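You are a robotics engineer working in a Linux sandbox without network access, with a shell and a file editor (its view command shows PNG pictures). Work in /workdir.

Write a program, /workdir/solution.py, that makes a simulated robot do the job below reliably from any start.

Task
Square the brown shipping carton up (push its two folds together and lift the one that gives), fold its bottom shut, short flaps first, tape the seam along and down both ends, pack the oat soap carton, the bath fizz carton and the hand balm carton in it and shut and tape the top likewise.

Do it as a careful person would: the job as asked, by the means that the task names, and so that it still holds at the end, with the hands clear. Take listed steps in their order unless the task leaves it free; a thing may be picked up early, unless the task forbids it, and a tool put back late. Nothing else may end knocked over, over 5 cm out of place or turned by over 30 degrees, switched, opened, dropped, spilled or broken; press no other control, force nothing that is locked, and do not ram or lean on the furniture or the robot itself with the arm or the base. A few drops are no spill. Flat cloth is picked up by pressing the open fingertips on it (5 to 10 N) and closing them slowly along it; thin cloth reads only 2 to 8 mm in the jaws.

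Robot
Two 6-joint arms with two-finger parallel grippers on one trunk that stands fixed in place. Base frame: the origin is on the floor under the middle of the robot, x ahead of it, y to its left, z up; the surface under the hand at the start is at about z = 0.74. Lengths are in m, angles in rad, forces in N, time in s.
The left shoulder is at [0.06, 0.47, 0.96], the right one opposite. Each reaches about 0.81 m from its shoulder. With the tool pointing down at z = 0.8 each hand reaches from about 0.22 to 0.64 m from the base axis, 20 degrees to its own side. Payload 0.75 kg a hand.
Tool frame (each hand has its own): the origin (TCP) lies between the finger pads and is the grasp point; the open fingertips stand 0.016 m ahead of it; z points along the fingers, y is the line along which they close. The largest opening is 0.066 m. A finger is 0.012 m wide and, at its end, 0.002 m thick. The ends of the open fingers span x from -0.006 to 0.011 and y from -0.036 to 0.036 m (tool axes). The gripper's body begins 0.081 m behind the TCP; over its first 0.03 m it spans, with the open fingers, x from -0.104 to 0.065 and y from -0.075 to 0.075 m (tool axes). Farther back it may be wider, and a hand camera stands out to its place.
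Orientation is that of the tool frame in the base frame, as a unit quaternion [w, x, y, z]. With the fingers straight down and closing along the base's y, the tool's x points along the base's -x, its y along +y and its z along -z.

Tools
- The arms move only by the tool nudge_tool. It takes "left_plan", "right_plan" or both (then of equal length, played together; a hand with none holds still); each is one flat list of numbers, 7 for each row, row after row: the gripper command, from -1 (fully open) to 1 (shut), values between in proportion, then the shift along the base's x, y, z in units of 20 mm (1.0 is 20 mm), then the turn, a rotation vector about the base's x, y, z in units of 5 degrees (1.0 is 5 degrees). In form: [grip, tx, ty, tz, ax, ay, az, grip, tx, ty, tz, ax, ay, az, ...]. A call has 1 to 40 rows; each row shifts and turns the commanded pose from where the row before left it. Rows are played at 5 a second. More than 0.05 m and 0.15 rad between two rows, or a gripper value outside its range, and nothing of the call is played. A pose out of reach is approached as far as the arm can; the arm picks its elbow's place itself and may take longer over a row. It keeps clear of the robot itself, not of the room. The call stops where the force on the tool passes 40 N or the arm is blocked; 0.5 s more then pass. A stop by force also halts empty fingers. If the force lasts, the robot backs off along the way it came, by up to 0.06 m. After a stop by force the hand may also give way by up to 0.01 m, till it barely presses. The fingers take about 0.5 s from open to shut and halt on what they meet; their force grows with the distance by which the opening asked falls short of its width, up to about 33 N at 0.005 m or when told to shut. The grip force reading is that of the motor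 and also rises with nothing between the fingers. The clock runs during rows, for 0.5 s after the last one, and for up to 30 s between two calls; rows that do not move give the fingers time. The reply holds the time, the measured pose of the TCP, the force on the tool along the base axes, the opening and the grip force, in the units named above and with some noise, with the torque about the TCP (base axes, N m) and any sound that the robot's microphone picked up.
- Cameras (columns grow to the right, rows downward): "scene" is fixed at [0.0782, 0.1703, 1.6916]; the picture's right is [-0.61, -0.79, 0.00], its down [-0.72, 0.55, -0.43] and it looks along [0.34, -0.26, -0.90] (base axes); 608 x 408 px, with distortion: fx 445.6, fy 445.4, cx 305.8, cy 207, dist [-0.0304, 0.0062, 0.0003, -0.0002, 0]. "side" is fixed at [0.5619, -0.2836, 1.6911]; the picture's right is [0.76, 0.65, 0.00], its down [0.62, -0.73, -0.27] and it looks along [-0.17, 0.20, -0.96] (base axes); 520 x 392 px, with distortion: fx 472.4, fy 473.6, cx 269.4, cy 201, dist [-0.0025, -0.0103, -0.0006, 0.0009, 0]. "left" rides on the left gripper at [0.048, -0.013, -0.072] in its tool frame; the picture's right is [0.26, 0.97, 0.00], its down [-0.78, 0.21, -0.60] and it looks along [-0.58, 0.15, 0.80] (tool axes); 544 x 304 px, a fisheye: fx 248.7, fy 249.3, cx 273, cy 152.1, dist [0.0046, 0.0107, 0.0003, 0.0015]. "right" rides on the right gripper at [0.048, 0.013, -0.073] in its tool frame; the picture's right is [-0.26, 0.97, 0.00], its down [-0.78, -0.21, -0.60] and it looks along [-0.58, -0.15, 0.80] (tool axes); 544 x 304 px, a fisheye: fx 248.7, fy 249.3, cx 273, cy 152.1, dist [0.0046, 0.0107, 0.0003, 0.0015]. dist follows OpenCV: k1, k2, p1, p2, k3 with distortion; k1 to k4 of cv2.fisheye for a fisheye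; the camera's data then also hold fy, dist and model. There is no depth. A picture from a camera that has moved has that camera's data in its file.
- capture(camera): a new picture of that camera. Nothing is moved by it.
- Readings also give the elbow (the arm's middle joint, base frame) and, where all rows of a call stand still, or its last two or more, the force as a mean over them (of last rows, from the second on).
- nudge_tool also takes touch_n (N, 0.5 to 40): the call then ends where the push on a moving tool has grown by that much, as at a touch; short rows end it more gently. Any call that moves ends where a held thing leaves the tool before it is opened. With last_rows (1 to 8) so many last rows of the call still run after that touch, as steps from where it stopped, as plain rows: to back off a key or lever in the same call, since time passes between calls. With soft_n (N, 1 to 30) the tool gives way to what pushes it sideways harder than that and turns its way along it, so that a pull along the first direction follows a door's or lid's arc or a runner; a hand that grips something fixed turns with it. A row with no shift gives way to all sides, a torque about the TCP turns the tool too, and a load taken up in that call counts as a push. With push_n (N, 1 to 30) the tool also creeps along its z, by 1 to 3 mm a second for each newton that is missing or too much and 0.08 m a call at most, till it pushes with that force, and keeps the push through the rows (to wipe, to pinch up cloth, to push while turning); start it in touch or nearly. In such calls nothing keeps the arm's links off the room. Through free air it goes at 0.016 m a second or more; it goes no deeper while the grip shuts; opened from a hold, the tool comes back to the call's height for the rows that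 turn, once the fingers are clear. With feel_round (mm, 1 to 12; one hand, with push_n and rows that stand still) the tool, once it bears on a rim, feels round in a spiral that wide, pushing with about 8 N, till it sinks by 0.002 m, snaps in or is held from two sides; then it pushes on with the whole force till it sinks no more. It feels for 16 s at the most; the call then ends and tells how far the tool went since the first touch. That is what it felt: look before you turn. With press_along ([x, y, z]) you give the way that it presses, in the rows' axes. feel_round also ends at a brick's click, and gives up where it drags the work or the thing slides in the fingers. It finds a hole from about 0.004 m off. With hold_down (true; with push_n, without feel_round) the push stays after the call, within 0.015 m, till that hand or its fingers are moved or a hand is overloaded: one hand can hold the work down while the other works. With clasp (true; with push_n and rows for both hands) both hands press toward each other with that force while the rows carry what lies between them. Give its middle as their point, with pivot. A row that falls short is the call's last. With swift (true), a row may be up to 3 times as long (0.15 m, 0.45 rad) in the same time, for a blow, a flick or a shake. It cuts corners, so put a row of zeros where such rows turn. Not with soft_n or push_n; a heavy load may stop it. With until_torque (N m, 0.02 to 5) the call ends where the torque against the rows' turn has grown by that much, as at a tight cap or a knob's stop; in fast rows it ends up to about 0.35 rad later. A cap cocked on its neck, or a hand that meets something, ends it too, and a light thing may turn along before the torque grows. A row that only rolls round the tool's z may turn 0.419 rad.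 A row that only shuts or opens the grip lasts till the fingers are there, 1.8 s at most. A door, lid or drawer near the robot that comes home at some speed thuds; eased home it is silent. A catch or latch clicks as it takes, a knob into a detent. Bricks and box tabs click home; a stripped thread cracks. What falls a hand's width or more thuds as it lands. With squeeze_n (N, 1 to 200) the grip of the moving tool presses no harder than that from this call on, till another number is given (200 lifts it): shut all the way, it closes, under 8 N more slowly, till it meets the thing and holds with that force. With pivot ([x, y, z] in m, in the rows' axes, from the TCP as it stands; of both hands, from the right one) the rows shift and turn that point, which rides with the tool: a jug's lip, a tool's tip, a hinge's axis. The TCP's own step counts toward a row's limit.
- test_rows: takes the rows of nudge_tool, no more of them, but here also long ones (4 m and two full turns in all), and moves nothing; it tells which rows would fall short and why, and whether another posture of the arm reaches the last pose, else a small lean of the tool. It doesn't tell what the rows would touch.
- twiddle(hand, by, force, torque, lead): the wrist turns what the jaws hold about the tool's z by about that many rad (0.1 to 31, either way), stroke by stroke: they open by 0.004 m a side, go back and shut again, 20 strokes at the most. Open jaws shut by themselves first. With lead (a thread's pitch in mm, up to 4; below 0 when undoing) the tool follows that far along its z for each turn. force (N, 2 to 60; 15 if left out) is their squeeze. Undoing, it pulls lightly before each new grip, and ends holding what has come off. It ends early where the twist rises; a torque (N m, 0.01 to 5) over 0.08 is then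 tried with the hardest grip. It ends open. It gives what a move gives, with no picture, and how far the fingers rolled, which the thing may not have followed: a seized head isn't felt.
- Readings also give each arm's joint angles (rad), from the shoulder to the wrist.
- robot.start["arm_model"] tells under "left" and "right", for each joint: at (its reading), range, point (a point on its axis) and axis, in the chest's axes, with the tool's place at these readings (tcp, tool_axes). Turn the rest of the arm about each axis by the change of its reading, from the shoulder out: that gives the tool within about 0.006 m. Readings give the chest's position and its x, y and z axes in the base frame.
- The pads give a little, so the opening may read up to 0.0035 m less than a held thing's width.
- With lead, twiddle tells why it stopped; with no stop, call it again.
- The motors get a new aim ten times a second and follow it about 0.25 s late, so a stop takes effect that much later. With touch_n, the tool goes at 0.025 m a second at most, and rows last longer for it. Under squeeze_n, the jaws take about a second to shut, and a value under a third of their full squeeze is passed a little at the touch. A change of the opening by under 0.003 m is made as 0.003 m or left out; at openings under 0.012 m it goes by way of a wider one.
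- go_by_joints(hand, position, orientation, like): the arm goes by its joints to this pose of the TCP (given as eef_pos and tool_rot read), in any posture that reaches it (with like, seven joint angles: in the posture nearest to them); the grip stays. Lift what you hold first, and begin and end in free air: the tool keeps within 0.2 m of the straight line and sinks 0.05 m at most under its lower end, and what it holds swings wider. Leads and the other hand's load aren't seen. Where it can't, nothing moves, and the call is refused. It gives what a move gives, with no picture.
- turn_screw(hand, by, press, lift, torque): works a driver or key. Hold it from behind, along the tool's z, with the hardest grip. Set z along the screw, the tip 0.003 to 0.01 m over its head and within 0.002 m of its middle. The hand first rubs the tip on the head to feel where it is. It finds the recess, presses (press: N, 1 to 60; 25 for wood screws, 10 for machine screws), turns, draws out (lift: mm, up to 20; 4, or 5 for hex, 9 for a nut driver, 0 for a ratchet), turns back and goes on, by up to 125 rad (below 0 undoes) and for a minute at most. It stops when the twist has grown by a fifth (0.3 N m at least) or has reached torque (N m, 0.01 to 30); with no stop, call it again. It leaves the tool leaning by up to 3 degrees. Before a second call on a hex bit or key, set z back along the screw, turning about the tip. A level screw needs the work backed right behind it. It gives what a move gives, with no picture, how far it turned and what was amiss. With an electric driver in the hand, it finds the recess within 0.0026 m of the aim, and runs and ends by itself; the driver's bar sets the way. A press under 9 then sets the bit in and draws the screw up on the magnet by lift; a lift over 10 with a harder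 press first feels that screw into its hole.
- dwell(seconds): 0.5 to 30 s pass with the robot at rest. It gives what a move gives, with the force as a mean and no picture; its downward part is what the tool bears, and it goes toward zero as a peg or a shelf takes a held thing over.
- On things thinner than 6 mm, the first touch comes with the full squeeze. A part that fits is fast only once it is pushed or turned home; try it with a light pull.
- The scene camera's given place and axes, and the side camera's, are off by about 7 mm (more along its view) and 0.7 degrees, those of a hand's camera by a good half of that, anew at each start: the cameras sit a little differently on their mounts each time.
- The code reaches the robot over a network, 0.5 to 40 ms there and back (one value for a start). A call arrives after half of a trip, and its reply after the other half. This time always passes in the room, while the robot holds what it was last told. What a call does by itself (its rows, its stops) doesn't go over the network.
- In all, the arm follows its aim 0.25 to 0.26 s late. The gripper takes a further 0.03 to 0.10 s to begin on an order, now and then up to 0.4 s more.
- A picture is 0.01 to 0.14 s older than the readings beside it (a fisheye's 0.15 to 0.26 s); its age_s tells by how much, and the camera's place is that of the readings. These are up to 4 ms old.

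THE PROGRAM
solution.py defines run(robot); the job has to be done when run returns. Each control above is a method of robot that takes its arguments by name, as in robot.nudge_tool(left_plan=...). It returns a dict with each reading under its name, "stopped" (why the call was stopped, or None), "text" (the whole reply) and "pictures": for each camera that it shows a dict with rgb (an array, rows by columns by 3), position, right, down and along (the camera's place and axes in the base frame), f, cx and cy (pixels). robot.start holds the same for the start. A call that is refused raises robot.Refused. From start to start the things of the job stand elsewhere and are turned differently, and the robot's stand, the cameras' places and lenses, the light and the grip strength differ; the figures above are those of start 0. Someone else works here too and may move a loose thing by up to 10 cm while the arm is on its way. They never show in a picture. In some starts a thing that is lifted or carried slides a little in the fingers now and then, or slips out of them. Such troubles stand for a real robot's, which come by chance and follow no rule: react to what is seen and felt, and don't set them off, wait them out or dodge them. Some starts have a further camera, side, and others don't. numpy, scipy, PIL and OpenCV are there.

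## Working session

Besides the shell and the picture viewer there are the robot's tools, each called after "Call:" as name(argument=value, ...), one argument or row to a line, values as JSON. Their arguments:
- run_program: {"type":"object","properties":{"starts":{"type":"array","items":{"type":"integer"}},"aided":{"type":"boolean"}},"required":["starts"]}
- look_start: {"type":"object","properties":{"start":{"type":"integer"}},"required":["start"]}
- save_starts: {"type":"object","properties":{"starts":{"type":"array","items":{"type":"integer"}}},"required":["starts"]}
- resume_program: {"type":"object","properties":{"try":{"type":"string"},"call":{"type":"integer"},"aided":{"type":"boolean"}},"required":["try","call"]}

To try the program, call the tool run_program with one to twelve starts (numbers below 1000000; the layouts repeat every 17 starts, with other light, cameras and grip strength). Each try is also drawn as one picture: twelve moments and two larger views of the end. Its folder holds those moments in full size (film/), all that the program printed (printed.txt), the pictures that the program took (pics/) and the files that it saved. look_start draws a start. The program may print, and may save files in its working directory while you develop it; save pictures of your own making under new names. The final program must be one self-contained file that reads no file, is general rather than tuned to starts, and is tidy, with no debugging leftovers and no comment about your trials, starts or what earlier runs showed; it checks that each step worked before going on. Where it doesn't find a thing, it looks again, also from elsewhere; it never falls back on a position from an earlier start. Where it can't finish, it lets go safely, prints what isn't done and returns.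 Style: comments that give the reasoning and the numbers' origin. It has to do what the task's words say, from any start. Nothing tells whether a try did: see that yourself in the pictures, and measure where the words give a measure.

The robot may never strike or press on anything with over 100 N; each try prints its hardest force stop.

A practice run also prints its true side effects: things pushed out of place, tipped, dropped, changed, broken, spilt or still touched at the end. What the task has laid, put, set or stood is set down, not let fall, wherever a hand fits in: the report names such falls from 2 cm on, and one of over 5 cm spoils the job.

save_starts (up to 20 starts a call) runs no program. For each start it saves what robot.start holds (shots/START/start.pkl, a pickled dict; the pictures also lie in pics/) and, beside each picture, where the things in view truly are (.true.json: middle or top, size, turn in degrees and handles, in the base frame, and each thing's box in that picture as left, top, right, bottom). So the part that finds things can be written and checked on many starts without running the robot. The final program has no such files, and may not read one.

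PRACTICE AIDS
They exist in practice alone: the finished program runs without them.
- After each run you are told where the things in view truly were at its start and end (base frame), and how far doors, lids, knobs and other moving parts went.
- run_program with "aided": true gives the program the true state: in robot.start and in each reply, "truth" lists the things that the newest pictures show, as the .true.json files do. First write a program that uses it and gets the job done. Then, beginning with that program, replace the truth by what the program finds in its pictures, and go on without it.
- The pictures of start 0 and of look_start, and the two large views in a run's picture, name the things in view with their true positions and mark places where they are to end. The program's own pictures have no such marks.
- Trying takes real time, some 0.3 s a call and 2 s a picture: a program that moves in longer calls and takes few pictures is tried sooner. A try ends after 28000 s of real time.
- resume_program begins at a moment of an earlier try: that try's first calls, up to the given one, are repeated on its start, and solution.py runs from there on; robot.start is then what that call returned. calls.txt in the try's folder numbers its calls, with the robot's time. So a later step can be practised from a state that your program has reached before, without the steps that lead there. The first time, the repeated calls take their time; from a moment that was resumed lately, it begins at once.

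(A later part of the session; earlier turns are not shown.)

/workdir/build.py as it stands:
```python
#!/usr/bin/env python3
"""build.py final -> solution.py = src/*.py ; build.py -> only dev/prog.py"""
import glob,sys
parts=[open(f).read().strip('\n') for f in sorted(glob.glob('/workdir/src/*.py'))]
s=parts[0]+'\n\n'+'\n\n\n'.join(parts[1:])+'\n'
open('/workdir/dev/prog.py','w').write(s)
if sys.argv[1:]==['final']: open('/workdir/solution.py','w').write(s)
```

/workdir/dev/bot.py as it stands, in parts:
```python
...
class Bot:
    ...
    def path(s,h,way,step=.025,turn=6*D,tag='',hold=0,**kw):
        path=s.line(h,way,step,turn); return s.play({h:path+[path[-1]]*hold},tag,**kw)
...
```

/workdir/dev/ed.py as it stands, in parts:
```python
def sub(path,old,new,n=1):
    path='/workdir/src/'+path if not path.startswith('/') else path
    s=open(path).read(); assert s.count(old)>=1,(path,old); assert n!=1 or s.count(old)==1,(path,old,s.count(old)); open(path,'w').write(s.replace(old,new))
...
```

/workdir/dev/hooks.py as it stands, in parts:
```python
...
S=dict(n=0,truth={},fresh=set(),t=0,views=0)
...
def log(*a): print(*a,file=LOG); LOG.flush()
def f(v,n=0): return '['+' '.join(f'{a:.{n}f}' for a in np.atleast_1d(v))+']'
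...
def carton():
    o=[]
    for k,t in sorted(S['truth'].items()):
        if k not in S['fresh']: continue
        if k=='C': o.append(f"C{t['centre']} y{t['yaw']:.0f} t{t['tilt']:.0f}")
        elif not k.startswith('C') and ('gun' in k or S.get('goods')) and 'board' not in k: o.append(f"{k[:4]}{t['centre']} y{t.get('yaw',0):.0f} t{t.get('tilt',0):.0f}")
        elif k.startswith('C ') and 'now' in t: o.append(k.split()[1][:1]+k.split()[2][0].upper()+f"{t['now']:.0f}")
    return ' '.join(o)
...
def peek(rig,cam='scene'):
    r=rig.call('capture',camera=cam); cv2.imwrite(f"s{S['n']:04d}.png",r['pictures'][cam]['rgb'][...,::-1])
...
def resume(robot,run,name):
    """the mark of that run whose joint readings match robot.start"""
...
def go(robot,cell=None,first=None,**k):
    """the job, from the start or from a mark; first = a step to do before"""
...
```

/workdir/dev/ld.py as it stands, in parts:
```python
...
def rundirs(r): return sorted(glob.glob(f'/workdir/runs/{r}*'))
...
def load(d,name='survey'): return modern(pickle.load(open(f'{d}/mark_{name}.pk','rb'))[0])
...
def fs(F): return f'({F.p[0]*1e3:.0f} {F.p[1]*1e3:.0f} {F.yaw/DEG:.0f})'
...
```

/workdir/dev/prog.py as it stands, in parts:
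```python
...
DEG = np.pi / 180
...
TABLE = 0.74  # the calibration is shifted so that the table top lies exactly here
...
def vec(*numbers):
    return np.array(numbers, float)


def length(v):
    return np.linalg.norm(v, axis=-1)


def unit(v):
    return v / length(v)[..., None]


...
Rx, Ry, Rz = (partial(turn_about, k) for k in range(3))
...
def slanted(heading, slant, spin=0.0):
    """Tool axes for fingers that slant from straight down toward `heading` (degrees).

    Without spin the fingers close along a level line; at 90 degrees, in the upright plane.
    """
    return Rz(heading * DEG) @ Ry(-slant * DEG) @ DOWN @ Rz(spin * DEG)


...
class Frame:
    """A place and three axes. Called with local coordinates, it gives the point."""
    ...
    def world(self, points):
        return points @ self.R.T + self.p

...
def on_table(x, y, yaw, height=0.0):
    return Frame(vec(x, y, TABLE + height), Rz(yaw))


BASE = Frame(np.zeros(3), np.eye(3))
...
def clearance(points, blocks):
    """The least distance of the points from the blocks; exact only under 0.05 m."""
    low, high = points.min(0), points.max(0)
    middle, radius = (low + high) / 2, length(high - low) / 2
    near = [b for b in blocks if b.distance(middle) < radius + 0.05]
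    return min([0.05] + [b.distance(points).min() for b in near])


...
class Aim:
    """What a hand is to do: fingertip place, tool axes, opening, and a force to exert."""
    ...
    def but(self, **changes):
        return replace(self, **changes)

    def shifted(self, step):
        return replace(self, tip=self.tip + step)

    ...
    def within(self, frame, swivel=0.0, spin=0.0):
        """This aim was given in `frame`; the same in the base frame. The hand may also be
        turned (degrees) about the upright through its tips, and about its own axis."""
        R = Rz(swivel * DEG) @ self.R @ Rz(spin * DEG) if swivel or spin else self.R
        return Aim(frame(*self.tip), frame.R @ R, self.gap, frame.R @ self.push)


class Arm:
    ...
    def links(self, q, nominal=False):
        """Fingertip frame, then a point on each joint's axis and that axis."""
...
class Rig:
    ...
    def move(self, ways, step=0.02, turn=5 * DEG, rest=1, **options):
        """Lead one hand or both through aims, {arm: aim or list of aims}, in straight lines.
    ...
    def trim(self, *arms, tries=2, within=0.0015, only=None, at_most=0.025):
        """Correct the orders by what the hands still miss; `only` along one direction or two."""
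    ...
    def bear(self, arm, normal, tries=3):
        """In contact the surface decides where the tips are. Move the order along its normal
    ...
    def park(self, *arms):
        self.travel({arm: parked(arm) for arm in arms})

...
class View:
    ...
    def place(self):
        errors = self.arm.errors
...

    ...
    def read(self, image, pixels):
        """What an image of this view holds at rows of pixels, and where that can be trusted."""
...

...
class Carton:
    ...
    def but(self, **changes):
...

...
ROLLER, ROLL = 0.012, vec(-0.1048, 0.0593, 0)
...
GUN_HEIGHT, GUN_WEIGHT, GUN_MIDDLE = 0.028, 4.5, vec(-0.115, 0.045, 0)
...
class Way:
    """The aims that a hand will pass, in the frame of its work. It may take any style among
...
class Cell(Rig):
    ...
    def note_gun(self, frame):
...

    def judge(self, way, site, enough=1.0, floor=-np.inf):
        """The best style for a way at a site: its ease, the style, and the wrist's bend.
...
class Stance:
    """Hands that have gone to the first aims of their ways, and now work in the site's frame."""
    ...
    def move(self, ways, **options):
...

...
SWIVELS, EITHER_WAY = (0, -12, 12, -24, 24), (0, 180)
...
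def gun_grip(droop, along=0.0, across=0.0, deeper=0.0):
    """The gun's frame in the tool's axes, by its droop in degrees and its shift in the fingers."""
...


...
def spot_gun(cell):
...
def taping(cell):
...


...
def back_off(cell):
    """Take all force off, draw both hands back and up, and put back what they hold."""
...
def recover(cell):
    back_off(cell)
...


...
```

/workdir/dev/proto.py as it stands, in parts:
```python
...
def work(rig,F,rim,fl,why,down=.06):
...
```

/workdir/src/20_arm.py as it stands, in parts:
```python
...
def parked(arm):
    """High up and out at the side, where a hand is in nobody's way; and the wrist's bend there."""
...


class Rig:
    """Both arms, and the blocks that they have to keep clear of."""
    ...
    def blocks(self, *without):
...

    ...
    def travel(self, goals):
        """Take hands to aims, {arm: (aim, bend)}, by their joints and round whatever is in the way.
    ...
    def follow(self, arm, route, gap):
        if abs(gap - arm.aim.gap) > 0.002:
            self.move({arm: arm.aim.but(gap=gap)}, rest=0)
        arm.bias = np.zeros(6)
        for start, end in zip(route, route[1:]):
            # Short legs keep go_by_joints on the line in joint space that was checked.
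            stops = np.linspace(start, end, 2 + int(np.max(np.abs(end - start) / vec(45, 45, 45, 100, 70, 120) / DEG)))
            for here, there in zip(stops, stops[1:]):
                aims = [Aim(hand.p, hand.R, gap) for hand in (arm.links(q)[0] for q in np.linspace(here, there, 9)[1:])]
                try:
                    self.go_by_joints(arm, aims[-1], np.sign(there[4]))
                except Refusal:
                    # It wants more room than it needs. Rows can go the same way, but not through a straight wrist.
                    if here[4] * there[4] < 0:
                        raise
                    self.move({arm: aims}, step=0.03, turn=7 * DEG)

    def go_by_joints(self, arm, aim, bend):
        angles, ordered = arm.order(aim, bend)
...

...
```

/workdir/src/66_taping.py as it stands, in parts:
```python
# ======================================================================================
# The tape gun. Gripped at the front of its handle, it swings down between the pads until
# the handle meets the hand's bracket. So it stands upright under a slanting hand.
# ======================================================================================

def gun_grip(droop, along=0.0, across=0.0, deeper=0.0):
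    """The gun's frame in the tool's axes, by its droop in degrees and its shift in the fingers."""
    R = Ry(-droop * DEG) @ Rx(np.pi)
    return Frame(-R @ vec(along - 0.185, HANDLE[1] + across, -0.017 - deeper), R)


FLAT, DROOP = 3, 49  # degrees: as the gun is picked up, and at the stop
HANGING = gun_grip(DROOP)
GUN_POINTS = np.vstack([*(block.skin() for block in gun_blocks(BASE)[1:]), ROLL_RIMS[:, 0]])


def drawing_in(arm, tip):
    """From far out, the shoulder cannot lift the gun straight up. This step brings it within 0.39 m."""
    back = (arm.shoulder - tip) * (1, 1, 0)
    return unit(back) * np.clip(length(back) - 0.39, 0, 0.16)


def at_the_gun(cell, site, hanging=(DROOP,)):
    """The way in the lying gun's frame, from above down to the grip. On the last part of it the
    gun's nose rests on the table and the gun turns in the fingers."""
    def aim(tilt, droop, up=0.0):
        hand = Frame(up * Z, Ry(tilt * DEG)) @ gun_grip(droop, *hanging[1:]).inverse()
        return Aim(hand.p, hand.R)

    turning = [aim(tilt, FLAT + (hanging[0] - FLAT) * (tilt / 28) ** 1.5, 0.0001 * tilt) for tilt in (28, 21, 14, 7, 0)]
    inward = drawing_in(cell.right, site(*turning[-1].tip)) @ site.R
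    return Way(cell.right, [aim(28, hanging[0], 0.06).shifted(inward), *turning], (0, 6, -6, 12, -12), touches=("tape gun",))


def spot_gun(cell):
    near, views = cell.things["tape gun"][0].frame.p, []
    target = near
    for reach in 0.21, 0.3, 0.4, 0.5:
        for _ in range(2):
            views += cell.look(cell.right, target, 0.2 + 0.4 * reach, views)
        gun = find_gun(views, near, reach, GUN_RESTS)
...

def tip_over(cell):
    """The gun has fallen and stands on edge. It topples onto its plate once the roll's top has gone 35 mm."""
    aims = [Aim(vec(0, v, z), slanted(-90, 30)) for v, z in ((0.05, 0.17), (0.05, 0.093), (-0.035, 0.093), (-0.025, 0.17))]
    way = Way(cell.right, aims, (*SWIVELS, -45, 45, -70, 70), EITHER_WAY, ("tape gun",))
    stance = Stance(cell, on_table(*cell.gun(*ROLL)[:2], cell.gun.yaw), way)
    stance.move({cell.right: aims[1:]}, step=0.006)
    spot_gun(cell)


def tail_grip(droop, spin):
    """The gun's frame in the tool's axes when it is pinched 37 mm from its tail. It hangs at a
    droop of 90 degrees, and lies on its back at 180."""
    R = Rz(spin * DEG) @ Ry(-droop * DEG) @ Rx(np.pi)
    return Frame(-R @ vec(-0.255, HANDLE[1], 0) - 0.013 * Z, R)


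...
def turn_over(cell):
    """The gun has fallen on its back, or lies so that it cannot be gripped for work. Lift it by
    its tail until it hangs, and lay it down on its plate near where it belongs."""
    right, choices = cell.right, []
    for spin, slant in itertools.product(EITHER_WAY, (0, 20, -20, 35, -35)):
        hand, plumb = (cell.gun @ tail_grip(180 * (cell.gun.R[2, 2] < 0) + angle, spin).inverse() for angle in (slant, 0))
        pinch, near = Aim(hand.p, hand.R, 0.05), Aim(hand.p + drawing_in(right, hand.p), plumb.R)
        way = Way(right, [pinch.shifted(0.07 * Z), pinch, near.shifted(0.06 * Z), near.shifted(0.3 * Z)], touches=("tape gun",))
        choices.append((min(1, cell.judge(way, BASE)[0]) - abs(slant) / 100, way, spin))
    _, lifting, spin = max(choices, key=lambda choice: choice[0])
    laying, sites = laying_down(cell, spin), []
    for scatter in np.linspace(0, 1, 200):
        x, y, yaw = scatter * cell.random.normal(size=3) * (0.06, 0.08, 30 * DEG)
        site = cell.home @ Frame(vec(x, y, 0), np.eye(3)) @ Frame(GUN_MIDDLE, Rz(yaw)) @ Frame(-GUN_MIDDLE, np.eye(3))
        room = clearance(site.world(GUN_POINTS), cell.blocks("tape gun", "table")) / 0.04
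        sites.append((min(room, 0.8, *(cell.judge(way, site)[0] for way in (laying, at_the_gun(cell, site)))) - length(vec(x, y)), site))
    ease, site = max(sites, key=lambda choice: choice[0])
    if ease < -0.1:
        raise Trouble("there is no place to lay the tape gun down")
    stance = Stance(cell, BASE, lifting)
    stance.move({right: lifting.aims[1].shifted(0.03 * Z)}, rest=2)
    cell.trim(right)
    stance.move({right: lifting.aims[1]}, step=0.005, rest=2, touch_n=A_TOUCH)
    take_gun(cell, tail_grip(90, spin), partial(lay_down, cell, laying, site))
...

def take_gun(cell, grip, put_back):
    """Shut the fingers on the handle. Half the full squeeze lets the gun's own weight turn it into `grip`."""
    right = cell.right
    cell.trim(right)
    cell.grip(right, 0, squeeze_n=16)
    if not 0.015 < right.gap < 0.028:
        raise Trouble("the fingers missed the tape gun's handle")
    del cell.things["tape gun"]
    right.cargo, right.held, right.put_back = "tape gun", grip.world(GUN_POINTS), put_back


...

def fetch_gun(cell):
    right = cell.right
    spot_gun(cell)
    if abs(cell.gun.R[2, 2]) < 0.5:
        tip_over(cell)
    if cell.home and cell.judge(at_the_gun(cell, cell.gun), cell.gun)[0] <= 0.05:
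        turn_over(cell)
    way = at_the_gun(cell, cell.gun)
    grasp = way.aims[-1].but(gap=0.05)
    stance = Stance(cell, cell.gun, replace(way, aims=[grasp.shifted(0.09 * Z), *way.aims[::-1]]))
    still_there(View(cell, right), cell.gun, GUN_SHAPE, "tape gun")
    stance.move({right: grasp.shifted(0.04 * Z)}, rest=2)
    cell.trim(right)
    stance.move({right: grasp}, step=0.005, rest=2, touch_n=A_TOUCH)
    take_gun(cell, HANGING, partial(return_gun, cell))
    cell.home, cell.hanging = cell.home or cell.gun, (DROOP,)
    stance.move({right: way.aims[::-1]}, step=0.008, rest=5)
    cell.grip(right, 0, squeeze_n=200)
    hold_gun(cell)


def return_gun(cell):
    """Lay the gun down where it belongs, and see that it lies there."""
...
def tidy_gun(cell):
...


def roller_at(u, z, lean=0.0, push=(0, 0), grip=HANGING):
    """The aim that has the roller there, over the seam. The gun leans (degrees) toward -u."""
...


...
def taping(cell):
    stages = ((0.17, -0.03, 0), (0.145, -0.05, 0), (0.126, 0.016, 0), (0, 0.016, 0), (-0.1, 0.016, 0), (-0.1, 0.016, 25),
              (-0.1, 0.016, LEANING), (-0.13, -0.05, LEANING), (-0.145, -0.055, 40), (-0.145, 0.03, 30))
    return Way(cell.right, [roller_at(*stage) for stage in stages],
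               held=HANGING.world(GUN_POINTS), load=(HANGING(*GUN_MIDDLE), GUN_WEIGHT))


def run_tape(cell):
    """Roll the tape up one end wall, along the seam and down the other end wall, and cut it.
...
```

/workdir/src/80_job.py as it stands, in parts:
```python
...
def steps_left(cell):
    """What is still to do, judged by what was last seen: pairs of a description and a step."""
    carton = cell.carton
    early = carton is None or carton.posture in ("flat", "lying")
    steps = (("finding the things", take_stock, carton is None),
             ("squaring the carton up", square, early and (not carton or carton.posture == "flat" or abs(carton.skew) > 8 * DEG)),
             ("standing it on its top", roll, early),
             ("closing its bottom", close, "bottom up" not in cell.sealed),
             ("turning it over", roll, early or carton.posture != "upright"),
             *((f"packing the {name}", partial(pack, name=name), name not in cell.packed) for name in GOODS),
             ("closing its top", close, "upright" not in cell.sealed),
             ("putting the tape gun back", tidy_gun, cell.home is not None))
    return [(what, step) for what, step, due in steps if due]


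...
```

View /workdir/v/m.png

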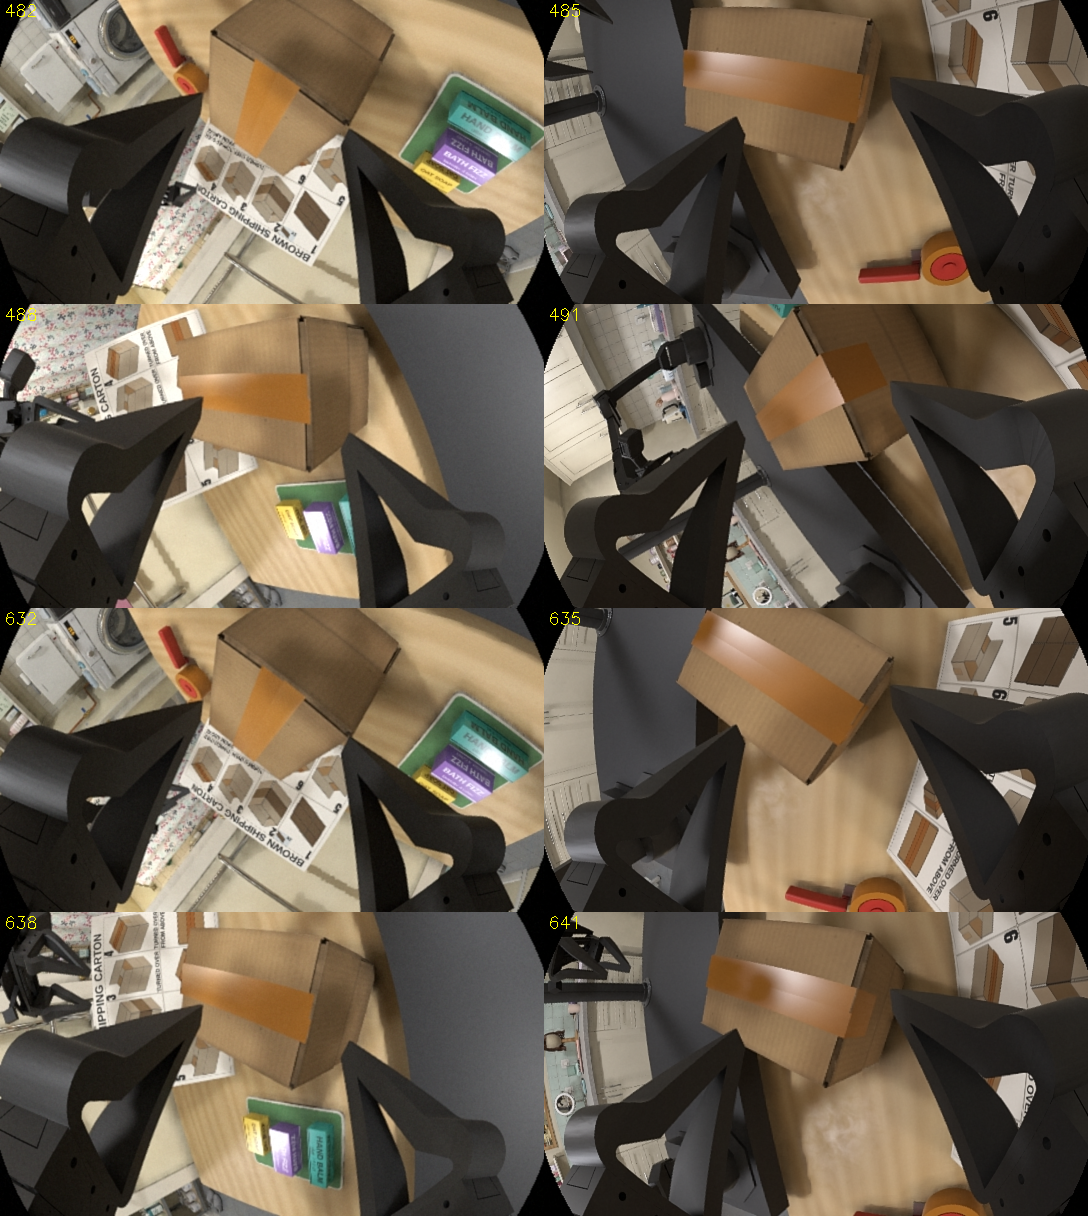

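```bash
cd /workdir/dev && cat > a.py <<'EOF'
exec(open('/workdir/dev/ld.py').read())
ims=[]
def marks(d,what):
    L=open(d+'/log.txt').read().split('\n')
    return [L[i+1].split()[1] for i,l in enumerate(L) if l=='DID '+what]
for r in '092_start120','092_start123','092_start124','092_start121':
    d=rundirs(r)[0]
    for m in marks(d,'fetch_gun')[:2]:
        c=load(d,m); R=c.right; way=taping(c); site=c.carton.mouth
        e,style,bend=c.judge(way,site,1.2); aim=way.aims[0].within(site,*style)
        route=c.route(R,aim,bend,0) or c.route(R,aim,bend,40)
        print(r,m,'n',len(route),'bend',R.bend,bend,'q',f(route[0]/DEG),f(route[-1]/DEG))
        g=gun_grip(*c.hanging)
        for a,b in zip(route,route[1:]):
            for q in np.linspace(a,b,5):
                G=R.links(q)[0]@g; P=G.world(GUN_POINTS)
                print('    mid',f(G(*GUN_MIDDLE)*1e3),'nose',f(G.p*1e3),'low',f((P[:,2].min()-TABLE)*1e3),'normal',f(G.R[:,2],1))
        if r!='092_start120' and r!='092_start123': break
    L=c.things['leaflet'][0]; print('  leaflet',fs(L.frame),L.low,L.high,'home',fs(c.home))
EOF
python3 a.py; cp /workdir/runs/092_start120/s0331.png /workdir/v/m.png
```

```text
092_start120 329 n 3 bend 1 1 q [-28 4 118 18 42 134] [14 10 83 31 58 -51]
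    mid [498 -600 887] nose [604 -634 835] low [64] normal [0.5 0.0 0.9]
    mid [534 -493 943] nose [637 -437 904] low [126] normal [0.0 0.5 0.8]
    mid [532 -410 990] nose [566 -302 940] low [161] normal [-0.7 0.5 0.6]
    mid [531 -351 1037] nose [497 -266 954] low [185] normal [-1.0 -0.2 0.2]
    mid [543 -284 1099] nose [508 -263 983] low [230] normal [-0.6 -0.8 0.0]
    mid [543 -284 1099] nose [508 -263 983] low [230] normal [-0.6 -0.8 0.0]
    mid [545 -280 1077] nose [508 -258 961] low [208] normal [-0.6 -0.8 0.0]
    mid [544 -278 1054] nose [507 -255 938] low [186] normal [-0.6 -0.8 0.0]
    mid [542 -277 1031] nose [505 -254 915] low [163] normal [-0.6 -0.8 0.0]
    mid [539 -278 1007] nose [500 -254 892] low [140] normal [-0.6 -0.8 0.0]Traceback (most recent call last):
  File "/workdir/dev/a.py", line 19, in <module>
    L=c.things['leaflet'][0]; print('  leaflet',fs(L.frame),L.low,L.high,'home',fs(c.home))
                                                            ^^^^^
AttributeError: 'Block' object has no attribute 'low'
```

View /workdir/runs/092_start120/film.png

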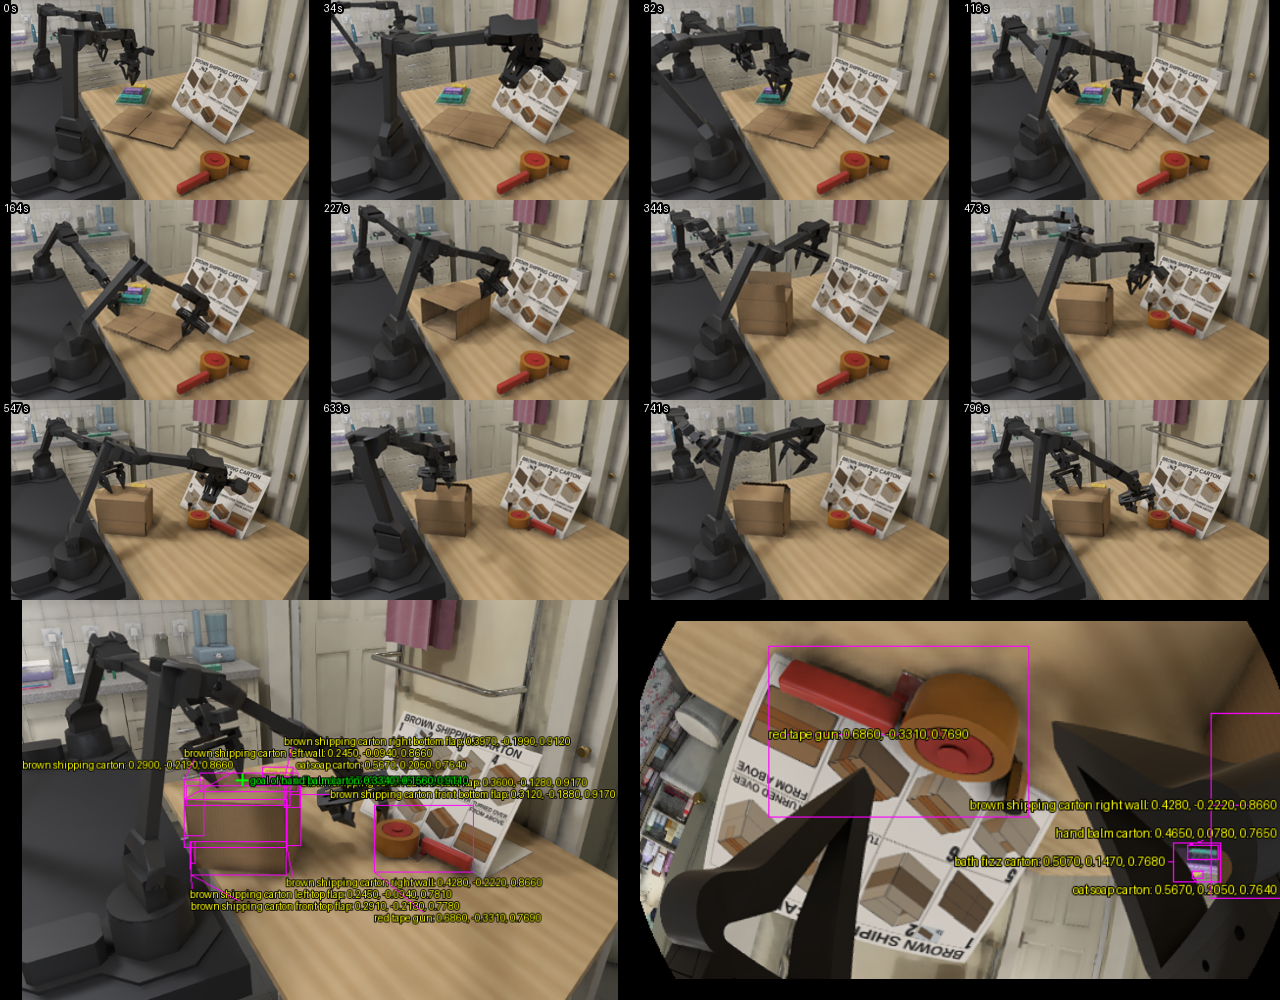

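```bash
cd /workdir && sed -n '60,141p' src/10_geometry.py; sed -n '176,228p' src/50_things.py; grep -n "def let_go" -A14 src/68_packing.py
```

```text
Rx, Ry, Rz = (partial(turn_about, k) for k in range(3))


def axes_from(z, x):
    """Axes with the given z, and x as near to the given one as can be."""
    z = unit(z)
    x = unit(x - z * (x @ z))
    return np.column_stack([x, np.cross(z, x), z])


DOWN = axes_from(-Z, -X)


def slanted(heading, slant, spin=0.0):
    """Tool axes for fingers that slant from straight down toward `heading` (degrees).

    Without spin the fingers close along a level line; at 90 degrees, in the upright plane.
    """
    return Rz(heading * DEG) @ Ry(-slant * DEG) @ DOWN @ Rz(spin * DEG)


@dataclass(frozen=True)
class Frame:
    """A place and three axes. Called with local coordinates, it gives the point."""

    p: np.ndarray
    R: np.ndarray

    def __call__(self, *local):
        return self.p + self.R @ local

    def __matmul__(self, other):
        return Frame(self(*other.p), self.R @ other.R)

    def inverse(self):
        return Frame(-self.R.T @ self.p, self.R.T)

    def local(self, points):
        return (points - self.p) @ self.R

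    def world(self, points):
        return points @ self.R.T + self.p

    @property
    def yaw(self):
        return np.arctan2(self.R[1, 0], self.R[0, 0])


def on_table(x, y, yaw, height=0.0):
    return Frame(vec(x, y, TABLE + height), Rz(yaw))


BASE = Frame(np.zeros(3), np.eye(3))


class Block:
    """A cuboid between two corners that are given in a frame."""

    def __init__(self, low, high, frame=BASE):
        self.half = np.subtract(high, low) / 2
        self.frame = Frame(frame(*(low + self.half)), frame.R)

    def distance(self, points):
        """From each point to the surface; below zero inside."""
        d = np.abs(self.frame.local(points)) - self.half
        return length(np.maximum(d, 0)) + np.minimum(d.max(-1), 0)

    def skin(self, spacing=0.016):
        """Points all over the surface."""
        ticks = [np.linspace(-1, 1, int(2 * h / spacing) + 2) for h in self.half]
        grid = np.array(list(itertools.product(*ticks)))
        return self.frame.world(grid[np.abs(grid).max(1) == 1] * self.half)


def clearance(points, blocks):
    """The least distance of the points from the blocks; exact only under 0.05 m."""
    low, high = points.min(0), points.max(0)
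    middle, radius = (low + high) / 2, length(high - low) / 2
    near = [b for b in blocks if b.distance(middle) < radius + 0.05]
    return min([0.05] + [b.distance(points).min() for b in near])

# The tape gun's frame: origin in the middle of its roller, x toward its nose, y toward the
# roll, z along the roller. It lies on its side, with z up.
ROLLER, ROLL = 0.012, vec(-0.1048, 0.0593, 0)
HANDLE, HANDLE_SIZE = vec(-0.2283, 0.0308, 0), vec(0.127, 0.019, 0.0275)
GUN_HEIGHT, GUN_WEIGHT, GUN_MIDDLE = 0.028, 4.5, vec(-0.115, 0.045, 0)
ROLL_RIMS = np.vstack([ring(0.054, ROLL + 0.026 * Z), ring(0.054, ROLL - 0.024 * Z)])
GUN_SHAPE = np.vstack([ring(0.054, ROLL + 0.026 * Z), ring(0.0365, ROLL + 0.0275 * Z), cuboid(HANDLE_SIZE, HANDLE)])
SIDE_PLATE = border(0.001 * vec(*((x, y, -28) for x, y in ((-179, 15), (-179, 71), (-71, 71), (8, 0), (-1, -10), (-40, 0), (-179, 15)))))
# How it can come to rest: on its side plate; after a fall also on the roll's face, or on edge,
# on the roll's rim and the handle's tail. For each, its turn, its handle's height, and what shows.
GUN_RESTS = ((np.eye(3), GUN_HEIGHT, GUN_SHAPE),
             (Ry(-3.5 * DEG) @ Rx(np.pi), 0.021, np.vstack([cuboid(HANDLE_SIZE, HANDLE), SIDE_PLATE, ROLL_RIMS[25:35]])),
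             (Ry(-22 * DEG) @ Rx(-np.pi / 2), 0.033, np.vstack([cuboid(HANDLE_SIZE, HANDLE), SIDE_PLATE[3:], ROLL_RIMS[np.r_[12:23, 36:47]]])))


def gun_blocks(frame):
    return [Block(ROLL - (0.052, 0.052, 0.028), ROLL + (0.052, 0.052, 0.029), frame),
            Block(vec(-0.175, -0.002, -0.028), vec(-0.05, 0.06, -0.022), frame),  # side plate
            Block(vec(-0.05, -0.012, -0.028), vec(0.012, 0.03, 0.027), frame),    # tape, roller and blade
            Block(HANDLE - HANDLE_SIZE / 2, HANDLE + HANDLE_SIZE / 2, frame)]


def find_gun(views, near, reach, rests=GUN_RESTS[:1]):
    """The frame of the gun as it lies, or None. The red handle and hub give the first guess."""
    results = []
    for patch in patches(painted(views, "red"), near, reach, TABLE + 0.045)[:3]:
        middle = patch.mean(0)
        _, extent, (along, *_) = np.linalg.svd(patch - middle, full_matrices=False)
        for turn, (R, height, shape) in itertools.product((0, np.pi), rests) if extent[0] > 2 * extent[1] else ():
            def frame_at(*numbers):
                return on_table(*numbers) @ Frame(-R @ HANDLE, R)

            guess = *middle[:2], np.arctan2(along[1], along[0]) + turn, height
            numbers, found, _ = fit(lambda *n: frame_at(*n).world(shape), guess, (0.015, 0.015, 6 * DEG, 0.003),
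                                    tones(views), (16, 12, 8, 5, 3, 2.5))
            frame = frame_at(*numbers)
            if found > 0.55 and patches(painted(views, "orange"), frame(*ROLL), 0.04, frame(*ROLL)[2] + 0.017):
                results.append((found, frame))
    return max(results, key=lambda result: result[0])[1] if results else None


def find_leaflet(points, random):
    """The instruction sheet that leans behind the work: the steep plane with the most features."""
    points = points[(np.abs(points - (0.75, -0.2, TABLE + 0.15)) < (0.3, 0.45, 0.13)).all(1)]
    trios = points[random.integers(len(points), size=(400, 3))]
    normals = unit(np.cross(trios[:, 1] - trios[:, 0], trios[:, 2] - trios[:, 0]) + 1e-12)
    near = np.abs(normals @ points.T - (normals * trios[:, 0]).sum(1)[:, None]) < 0.004
    face = points[near[np.argmax(near.sum(1) * (np.abs(normals[:, 2]) < 0.8))]]
    back = np.linalg.svd(face - face.mean(0), full_matrices=False)[2][2]
    frame = Frame(face.mean(0), axes_from(back * np.sign(back[0]), Z))
    low, high = np.percentile(frame.local(face), (0.5, 99.5), axis=0)
    return Block(vec(low[0] - 0.05, low[1] - 0.025, -0.002), vec(high[0] + 0.03, high[1] + 0.025, 0.1), frame)
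99:def let_go(cell, arm, half, grip):
100-    """Open the fingers just enough, and note where that leaves the pack."""
101-    cell.things[arm.cargo] = [Block(-half, half, arm.frame @ grip)]
102-    arm.forget_held()
103-    cell.grip(arm, min(WIDEST, 2 * half[1] + 0.012))
104-
105-
106-def set_down(cell, way, site, half, grip):
107-    arm, (_, near, down) = way.arm, (aim.but(gap=0) for aim in way.aims)
108-    stance = Stance(cell, site, replace(way, aims=[down.shifted(0.07 * Z), near, down]))
109-    for aim, step in (near, 0.012), (down.shifted(0.001 * Z), 0.006):
110-        stance.move({arm: aim}, step=step, rest=2)
111-        cell.trim(arm)
112-    let_go(cell, arm, half, grip)
113-    cell.move({arm: arm.aim.shifted(0.08 * Z)}, rest=0)
```

```bash
cd /workdir && cat > solution.py <<'EOF'
import sys; sys.path.insert(0,'/workdir/dev')
from hooks import *
def gun(cell):
    peek(cell,'right'); t=S['truth'].get('red tape gun'); return np.r_[t['centre'],t['yaw'],t['tilt']]
def test(cell):
    recover(cell)
    R=cell.right; cell.park(cell.left)
    for slant,spin,gap,force,step in ((12,0,0.03,8,-0.05),(12,0,0.03,12,-0.06),(28,0,0.03,10,0.04),(28,0,.03,10,-0.04),(44,-90,0,10,0.04),(44,-90,0,10,-0.04),(44,0,0.03,10,0.04),(44,0,0.03,10,-0.04)):
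        spot_gun(cell)
        mid=cell.gun(*ROLL); out=unit((mid-R.shoulder)*(1,1,0)); h=np.arctan2(out[1],out[0])/DEG
        p=vec(*(mid-0.015*out)[:2],TABLE+0.0555)
        touch=Aim(p,slanted(h,slant,spin),gap); pushing=touch.but(push=-force*Z)
        way=Way(R,[touch.shifted(0.06*Z),touch,touch.shifted(step*out)],spins=EITHER_WAY,touches=('tape gun','leaflet'))
        log('ease',cell.judge(way,BASE))
        try:
            st=Stance(cell,BASE,way); a=gun(cell)
            st.move({R:touch.shifted(0.015*Z)},rest=2); cell.trim(R)
            st.move({R:[touch,pushing]},step=0.005,rest=2); cell.bear(R,Z,tries=1); t0=R.tip
            st.move({R:pushing.shifted(step*out)},step=0.006,rest=2); t1=R.tip; b=gun(cell)
            st.move({R:[touch.shifted(step*out),touch.shifted(step*out+0.06*Z)]},step=0.01)
            print(slant,spin,force,step,'hand',f((t1-t0)*1e3),'gun',f((b-a)[:3]*1e3),f(b[3:]-a[3:]),f(b[:2]*1e3))
            cell.note_gun(Frame(cell.gun.p+step*out,cell.gun.R))
        except Trouble as e: print(slant,spin,'T',e); back_off(cell)
def run(robot):
    cell=resume(robot,'092_start120','331'); go(robot,cell,first=test,stop=lambda what,name,cell: what!='first',patience=0)
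EOF
```

```text
(no output)
```

Call:
resume_program(
  try="092_start120",
  call=332,
  aided=true,
)

```text
start 120: the program ran to its end; ended at 624 s after 151 calls; force stops 0; side effects: none; picture: runs/093_start120/film.png
truly, at the start (base frame, m): brown shipping carton middle [0.395, -0.142, 0.742], turned -52.0 degrees; oat soap carton middle [0.567, 0.205, 0.764], turned 145.0 degrees; brown shipping carton inside top [0.36, -0.17, 0.818], turned -52.0 degrees; bath fizz carton middle [0.507, 0.147, 0.768], turned 145.0 degrees; hand balm carton middle [0.465, 0.078, 0.765], turned 145.0 degrees; brown shipping carton left bottom flap middle [0.306, -0.167, 0.748], turned to 0.0 degrees (shut 90.0, open 0.0); brown shipping carton left wall middle [0.373, -0.115, 0.748], turned to 2.0 degrees (shut 90.0, open 0.0); brown shipping carton front bottom flap middle [0.325, -0.197, 0.742], turned to 0.0 degrees (shut 90.0, open 0.0); brown shipping carton back bottom flap middle [0.417, -0.315, 0.751], turned to 0.0 degrees (shut 90.0, open 0.0); brown shipping carton back wall middle [0.487, -0.261, 0.751], turned to 178.0 degrees (shut 90.0, open 0.0); brown shipping carton left top flap middle [0.44, -0.062, 0.748], turned to 0.0 degrees (shut 90.0, open 0.0); brown shipping carton front top flap middle [0.465, -0.088, 0.742], turned to 0.0 degrees (shut 90.0, open 0.0); brown shipping carton right bottom flap middle [0.442, -0.341, 0.744], turned to -0.0 degrees (shut 90.0, open 0.0); brown shipping carton right wall middle [0.509, -0.288, 0.744], turned to 2.0 degrees (shut 90.0, open 0.0); brown shipping carton back top flap middle [0.557, -0.206, 0.751], turned to 0.0 degrees (shut 90.0, open 0.0); green work board middle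 [0.513, 0.145, 0.744], turned 145.0 degrees
truly, at the end (base frame, m): brown shipping carton middle [0.307, -0.219, 0.866], turned -36.0 degrees; oat soap carton middle [0.567, 0.205, 0.764], turned 145.0 degrees; brown shipping carton inside top [0.352, -0.156, 0.911], turned -36.0 degrees; bath fizz carton middle [0.507, 0.147, 0.768], turned 145.0 degrees; hand balm carton middle [0.465, 0.078, 0.765], turned 145.0 degrees; brown shipping carton right bottom flap middle [0.414, -0.199, 0.914], turned to 88.3 degrees (shut 90.0, open 0.0); brown shipping carton right wall middle [0.444, -0.222, 0.866], turned to 88.8 degrees (shut 90.0, open 0.0); brown shipping carton front bottom flap middle [0.325, -0.194, 0.94], turned to 53.5 degrees (shut 90.0, open 0.0); brown shipping carton back bottom flap middle [0.382, -0.12, 0.94], turned to 53.4 degrees (shut 90.0, open 0.0); brown shipping carton right top flap middle [0.444, -0.222, 0.782], turned to 0.3 degrees (shut 90.0, open 0.0); red tape gun middle [0.62, -0.316, 0.769], turned 138.0 degrees; brown shipping carton back wall middle [0.399, -0.095, 0.866], turned to 91.2 degrees (shut 90.0, open 0.0); brown shipping carton left bottom flap middle [0.293, -0.115, 0.913], turned to 89.8 degrees (shut 90.0, open 0.0); brown shipping carton front top flap middle [0.308, -0.218, 0.778], turned to 1.2 degrees (shut 90.0, open 0.0); brown shipping carton back top flap middle [0.399, -0.096, 0.778], turned to 0.4 degrees (shut 90.0, open 0.0); brown shipping carton left wall middle [0.263, -0.092, 0.866], turned to 88.8 degrees (shut 90.0, open 0.0)
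truly, parts that move: brown shipping carton left bottom flap turns from 90 (shut) to 0 (open) degrees: 0 at the start, 0 to 158.5 on the way, 89.8 at the end; brown shipping carton left wall turns from 90 (shut) to 0 (open) degrees: 2 at the start, 2 to 135 on the way, 88.8 at the end; brown shipping carton front bottom flap turns from 90 (shut) to 0 (open) degrees: 0 at the start, 0 to 90.8 on the way, 53.5 at the end; brown shipping carton back bottom flap turns from 90 (shut) to 0 (open) degrees: 0 at the start, 0 to 90.6 on the way, 53.4 at the end; brown shipping carton back wall turns from 90 (shut) to 0 (open) degrees: 178 at the start, 45 to 178 on the way, 91.2 at the end; brown shipping carton left top flap turns from 90 (shut) to 0 (open) degrees: 0 at the start, 0 to 0 on the way, 0 at the end; brown shipping carton front top flap turns from 90 (shut) to 0 (open) degrees: 0 at the start, -0.3 to 1.3 on the way, 1.2 at the end; brown shipping carton right bottom flap turns from 90 (shut) to 0 (open) degrees: -0 at the start, -0 to 157 on the way, 88.3 at the end
12 0 8 -0.05 hand [-48 -13 -2] gun [-34 2 3] [15 9] [652 -329]
12 0 12 -0.06 hand [-56 -18 -1] gun [-47 0 3] [16 9] [608 -328]
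28 0 10 0.04 hand [37 14 0] gun [35 8 0] [-5 0] [646 -316]
28 0 10 -0.04 hand [-34 -11 -0] gun [-31 -3 3] [6 9] [617 -319]
44 -90 T the hands have no room there
44 -90 T the hands have no room there
44 0 T the hands have no room there
44 0 T the hands have no room there
stopped at 482
calls 482 t 624 wall 641
```

```bash
cd /workdir/dev && cat ed.py && cat > a.py <<'EOF'
from ed import *
import re
src=open('/workdir/src/66_taping.py').read()
# ---- move the rescue code to a section of its own
a=src.index('def tip_over(cell):'); b=src.index('def take_gun(cell, grip, put_back):')
rescue=src[a:b]; src=src[:a]+src[b:]
open('/workdir/src/66_taping.py','w').write(src)
head='''# ======================================================================================
# Getting the tape gun back after a fall
# ======================================================================================

def graspable(cell):
    return cell.gun.R[2, 2] > 0.5 and cell.judge(at_the_gun(cell, cell.gun), cell.gun)[0] > 0.05


def gun_astray(cell):
    """Whether the gun has come down where it cannot be gripped for work, or toward the carton's place."""
    return cell.home is not None and not (
        graspable(cell) and cell.gun.world(GUN_POINTS)[:, 1].max() < cell.home.world(GUN_POINTS)[:, 1].max() + 0.06)


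def tip_over(cell):
    """The gun stands on edge. It topples once the roll's top has gone 35 mm: onto its plate, if
    the hand can get to the other side, or else onto its back."""
    site = on_table(*cell.gun(*ROLL)[:2], cell.gun.yaw)
    stages = (0.05, 0.17), (0.05, 0.093), (-0.035, 0.093), (-0.025, 0.17)
    ways = [Way(cell.right, [Aim(vec(0, side * v, z), slanted(-90 * side, 30)) for v, z in stages],
                (*SWIVELS, -45, 45, -70, 70, -90, 90), EITHER_WAY, ("tape gun",)) for side in (1, -1)]
    way = max(ways, key=lambda way: min(0.2, cell.judge(way, site)[0]))
    Stance(cell, site, way).move({cell.right: way.aims[1:]}, step=0.006)
    spot_gun(cell)


def dragging_gun(cell):
    """A way for the fingertips, pressed on the gun's middle, to draw it toward open table; None
    if that gains less than 5 cm. The more the hand slants, the farther out it reaches."""
    right, points, others = cell.right, cell.gun.world(GUN_POINTS), cell.blocks("tape gun", "table")
    top = vec(*cell.gun(*GUN_MIDDLE)[:2], TABLE + 0.053)
    # There it can be gripped by either end, whichever way it points.
    wanted = vec(right.shoulder[0] + 0.41, cell.home(*GUN_MIDDLE)[1], top[2]) - top + cell.random.normal(size=3) * (0.015, 0.015, 0)
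    heading = np.arctan2(*(top - right.shoulder)[1::-1]) / DEG
    room, choices = min(0.03, clearance(points, others) - 0.002), []
    for scatter in np.linspace(0, 0.1, 60):
        step = wanted + scatter * cell.random.normal(size=3) * (1, 1, 0)
        gain = length(wanted) - length(wanted - step)
        if gain > 0.05 and all(clearance(points + part * step, others) > room for part in np.linspace(0.2, 1, 5)):
            for slant in 0, 14, 28, 40:
                touch = Aim(top, slanted(heading, slant), 0.03)
                press = touch.but(push=-9 * Z)
                aims = [touch.shifted(0.06 * Z), touch.shifted(0.015 * Z), touch, press,
                        press.shifted(step), touch.shifted(step), touch.shifted(step + 0.06 * Z)]
                way = Way(right, aims, (0, -20, 20), EITHER_WAY, ("tape gun",))
                ease = cell.judge(way, BASE, 0.6, 0)[0]
                choices += [(min(ease, 0.6) + gain - slant / 1000, way)] * bool(ease > 0)
    return max(choices, key=lambda choice: choice[0])[1] if choices else None


def drag_gun(cell, way):
    right, stance = cell.right, Stance(cell, BASE, way)
    stance.move({right: way.aims[1]}, rest=2)
    cell.trim(right)
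    stance.move({right: way.aims[2:4]}, step=0.005, rest=2)
    cell.bear(right, Z, tries=1)
    stance.move({right: way.aims[4:]}, step=0.008)
    cell.note_gun(Frame(cell.gun.p + way.aims[4].tip - way.aims[3].tip, cell.gun.R))
    spot_gun(cell)


'''
tail='''def rescue_gun(cell):
    """One step toward having the gun on its plate, about where it belongs."""
    if abs(cell.gun.R[2, 2]) < 0.5:
        return tip_over(cell)
    way = dragging_gun(cell)
    if way:
        drag_gun(cell, way)
    elif graspable(cell):
        tidy_gun(cell)
    else:
        turn_over(cell)
'''
rescue=rescue[rescue.index('def tail_grip'):]
rescue=rescue.replace('"""The gun has fallen on its back, or lies so that it cannot be gripped for work. Lift it by\n    its tail until','"""The gun lies on its back, or points so that it cannot be gripped for work. Lift it by\n    its tail until')
rescue=rescue.replace("*(cell.judge(way, site)[0] for way in (laying, at_the_gun(cell, site))))","cell.judge(laying, site)[0], cell.judge(at_the_gun(cell, site), site)[0])")
open('/workdir/src/67_rescue.py','w').write(head+rescue+tail)
sub('66_taping.py','''    spot_gun(cell)
    if abs(cell.gun.R[2, 2]) < 0.5:
        tip_over(cell)
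    if cell.home and cell.judge(at_the_gun(cell, cell.gun), cell.gun)[0] <= 0.05:
        turn_over(cell)
    way = at''','''    spot_gun(cell)
    way = at''')
sub('80_job.py','''             ("squaring the carton up",''','''             ("getting the fallen tape gun back", rescue_gun, gun_astray(cell)),
             ("squaring the carton up",''')
# ---- carrying
sub('20_arm.py','''                try:
                    self.go_by_joints(arm, aims[-1], np.sign(there[4]))
                except Refusal:
                    # It wants more room than it needs. Rows can go the same way, but not through a straight wrist.
                    if here[4] * there[4] < 0:
                        raise
                    self.move({arm: aims}, step=0.03, turn=7 * DEG)
''','''                # Rows can go the same way, only not through a straight wrist. They are gentler
                # with a heavy load, and they help out where go_by_joints wants more room than it needs.
                if here[4] * there[4] < 0:
                    self.go_by_joints(arm, aims[-1], np.sign(there[4]))
                elif arm.load[1]:
                    self.move({arm: aims}, step=0.025, turn=7 * DEG, rest=0)
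                else:
                    try:
                        self.go_by_joints(arm, aims[-1], np.sign(there[4]))
                    except Refusal:
                        self.move({arm: aims}, step=0.03, turn=7 * DEG)
''')
sub('66_taping.py','''    return Way(cell.right, [roller_at(*stage) for stage in stages],
               held=HANGING.world(GUN_POINTS), load=(HANGING(*GUN_MIDDLE), GUN_WEIGHT))
''','''    return Way(cell.right, [roller_at(*stage) for stage in stages], touches=("carton", "tape gun"),
               held=HANGING.world(GUN_POINTS), load=(HANGING(*GUN_MIDDLE), GUN_WEIGHT))


def stand_off(cell):
    """Have the gun upright beside the carton. Between lying and upright the hand makes half a
    turn, and the heavy gun is swung best over open table, low down and near the shoulder."""
    right, first = cell.right, taping(cell).aims[0].within(cell.carton.mouth)
    at_home, at_work = (np.arctan2(*(point - right.shoulder)[1::-1]) for point in (cell.home(*GUN_MIDDLE), first.tip))
    heading = 0.6 * at_home + 0.4 * at_work
    R = Rz(heading - at_work) @ first.R
    tip = right.shoulder + 0.38 * Rz(heading) @ X - R @ right.load[0]
    way = Way(right, [Aim(vec(*tip[:2], TABLE + 0.06 - (right.held @ R[2]).min()), R)], touches=(), held=right.held, load=right.load)
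    if cell.judge(way, BASE)[0] > 0.5:
        Stance(cell, BASE, way)
''')
sub('80_job.py','''    fetch_gun(cell)
    run_tape(cell)
    return_gun(cell)
''','''    fetch_gun(cell)
    stand_off(cell)
    run_tape(cell)
    stand_off(cell)
    return_gun(cell)
''')
EOF
python3 a.py && cd .. && ./build.py && cd dev && cat > a.py <<'EOF'
exec(open('/workdir/dev/ld.py').read())
def marks(d,what):
    L=open(d+'/log.txt').read().split('\n')
    return [L[i+1].split()[1] for i,l in enumerate(L) if l=='DID '+what]
def follow(s,arm,route,gap):
    if arm.name=='right':
        g=gun_grip(*s.hanging); M=[];low=[]
        for a,b in zip(route,route[1:]):
            for q in np.linspace(a,b,9):
                G=arm.links(q)[0]@g; M.append(G(*GUN_MIDDLE)); low.append(G.world(GUN_POINTS)[:,2].min()-TABLE)
        M=np.array(M); print(f"   | n{len(route)} x{M[:,0].min()*1e3:.0f}-{M[:,0].max()*1e3:.0f} y{M[-1,1]*1e3:.0f} low{min(low)*1e3:.0f}-{max(low)*1e3:.0f}",end='')
    h=arm.links(route[-1])[0]; arm.aim=Aim(h.p,h.R,gap); arm.wanted=route[-1]; arm.angles=route[-1]-arm.errors[:6]
Rig.follow=follow
for d in rundirs('092'):
    for m,m2 in list(zip(marks(d,'fetch_gun'),marks(d,'run_tape')))[-2:]:
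        c=load(d,m); print(d[-3:],c.carton.posture[:3],end='')
        stand_off(c); Stance(c,c.carton.mouth,taping(c))
        c=load(d,m2); print('  BACK',end=''); stand_off(c)
        way=at_the_gun(c,c.home,c.hanging); _,style,bend=c.judge(way,c.home); c.travel({c.left:parked(c.left),c.right:(way.aims[0].within(c.home,*style),bend)}); print()
EOF
python3 a.py
```

```text
def sub(path,old,new,n=1):
    path='/workdir/src/'+path if not path.startswith('/') else path
    s=open(path).read(); assert s.count(old)>=1,(path,old); assert n!=1 or s.count(old)==1,(path,old,s.count(old)); open(path,'w').write(s.replace(old,new))
def between(path,a,b,new):
    """replace from the start of a up to the start of b"""
    path='/workdir/src/'+path if not path.startswith('/') else path
    s=open(path).read(); assert s.count(a)==1,(a,s.count(a)); i=s.index(a); j=s.index(b,i) if b else len(s); open(path,'w').write(s[:i]+new+s[j:])
118 bot   | n4 x423-525 y-465 low60-273   | n2 x440-536 y-279 low60-136  BACK   | n4 x169-451 y-465 low60-236   | n5 x415-526 y-590 low58-287
118 bot   | n4 x419-528 y-466 low60-265   | n2 x440-538 y-278 low60-136  BACK   | n5 x196-451 y-465 low60-353   | n4 x419-526 y-587 low58-255
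119 bot   | n4 x412-503 y-399 low55-184   | n2 x433-525 y-228 low60-138  BACK   | n4 x203-444 y-399 low60-312   | n3 x430-506 y-476 low58-246
119 upr   | n4 x417-506 y-410 low51-132   | n2 x435-562 y-270 low60-71  BACK   | n5 x246-447 y-410 low60-290   | n3 x434-508 y-466 low58-252
121 bot   | n2 x366-438 y-510 low53-74   | n2 x438-524 y-281 low60-139  BACK   | n5 x185-438 y-510 low60-287   | n2 x376-438 y-618 low53-77
121 upr   | n2 x379-438 y-513 low52-78   | n2 x438-568 y-281 low60-72  BACK   | n6 x202-447 y-513 low60-291   | n2 x385-438 y-620 low52-78
123 bot   | n2 x412-458 y-482 low54-83   | n2 x440-544 y-275 low60-139  BACK   | n5 x215-449 y-482 low60-298   | n2 x413-462 y-604 low53-80
123 upr   | n2 x416-469 y-482 low54-88   | n2 x440-556 y-276 low60-71  BACK   | n5 x258-445 y-482 low60-276   | n2 x416-469 y-602 low54-83
124 bot   | n2 x423-515 y-457 low55-89   | n2 x440-512 y-299 low60-138  BACK   | n5 x202-440 y-457 low60-290   | n3 x428-515 y-552 low58-143
124 upr   | n2 x425-521 y-455 low55-91   | n2 x440-561 y-276 low60-72  BACK   | n5 x250-444 y-455 low60-296   | n2 x424-522 y-549 low55-87
127 bot   | n3 x432-504 y-407 low52-239   | n2 x435-532 y-247 low60-140  BACK   | n4 x216-441 y-407 low60-391   | n3 x434-511 y-482 low58-221
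127 upr   | n3 x436-514 y-416 low57-253   | n2 x436-562 y-270 low60-72  BACK   | n4 x193-446 y-416 low60-327   | n3 x434-515 y-481 low58-220
129 bot   | n2 x423-500 y-452 low54-85   | n2 x440-517 y-280 low60-139  BACK   | n5 x164-444 y-452 low60-288   | n2 x423-501 y-553 low54-82
129 upr   | n2 x424-503 y-454 low54-81   | n2 x440-557 y-278 low60-71  BACK   | n4 x236-440 y-454 low60-298   | n2 x424-505 y-549 low54-82
```

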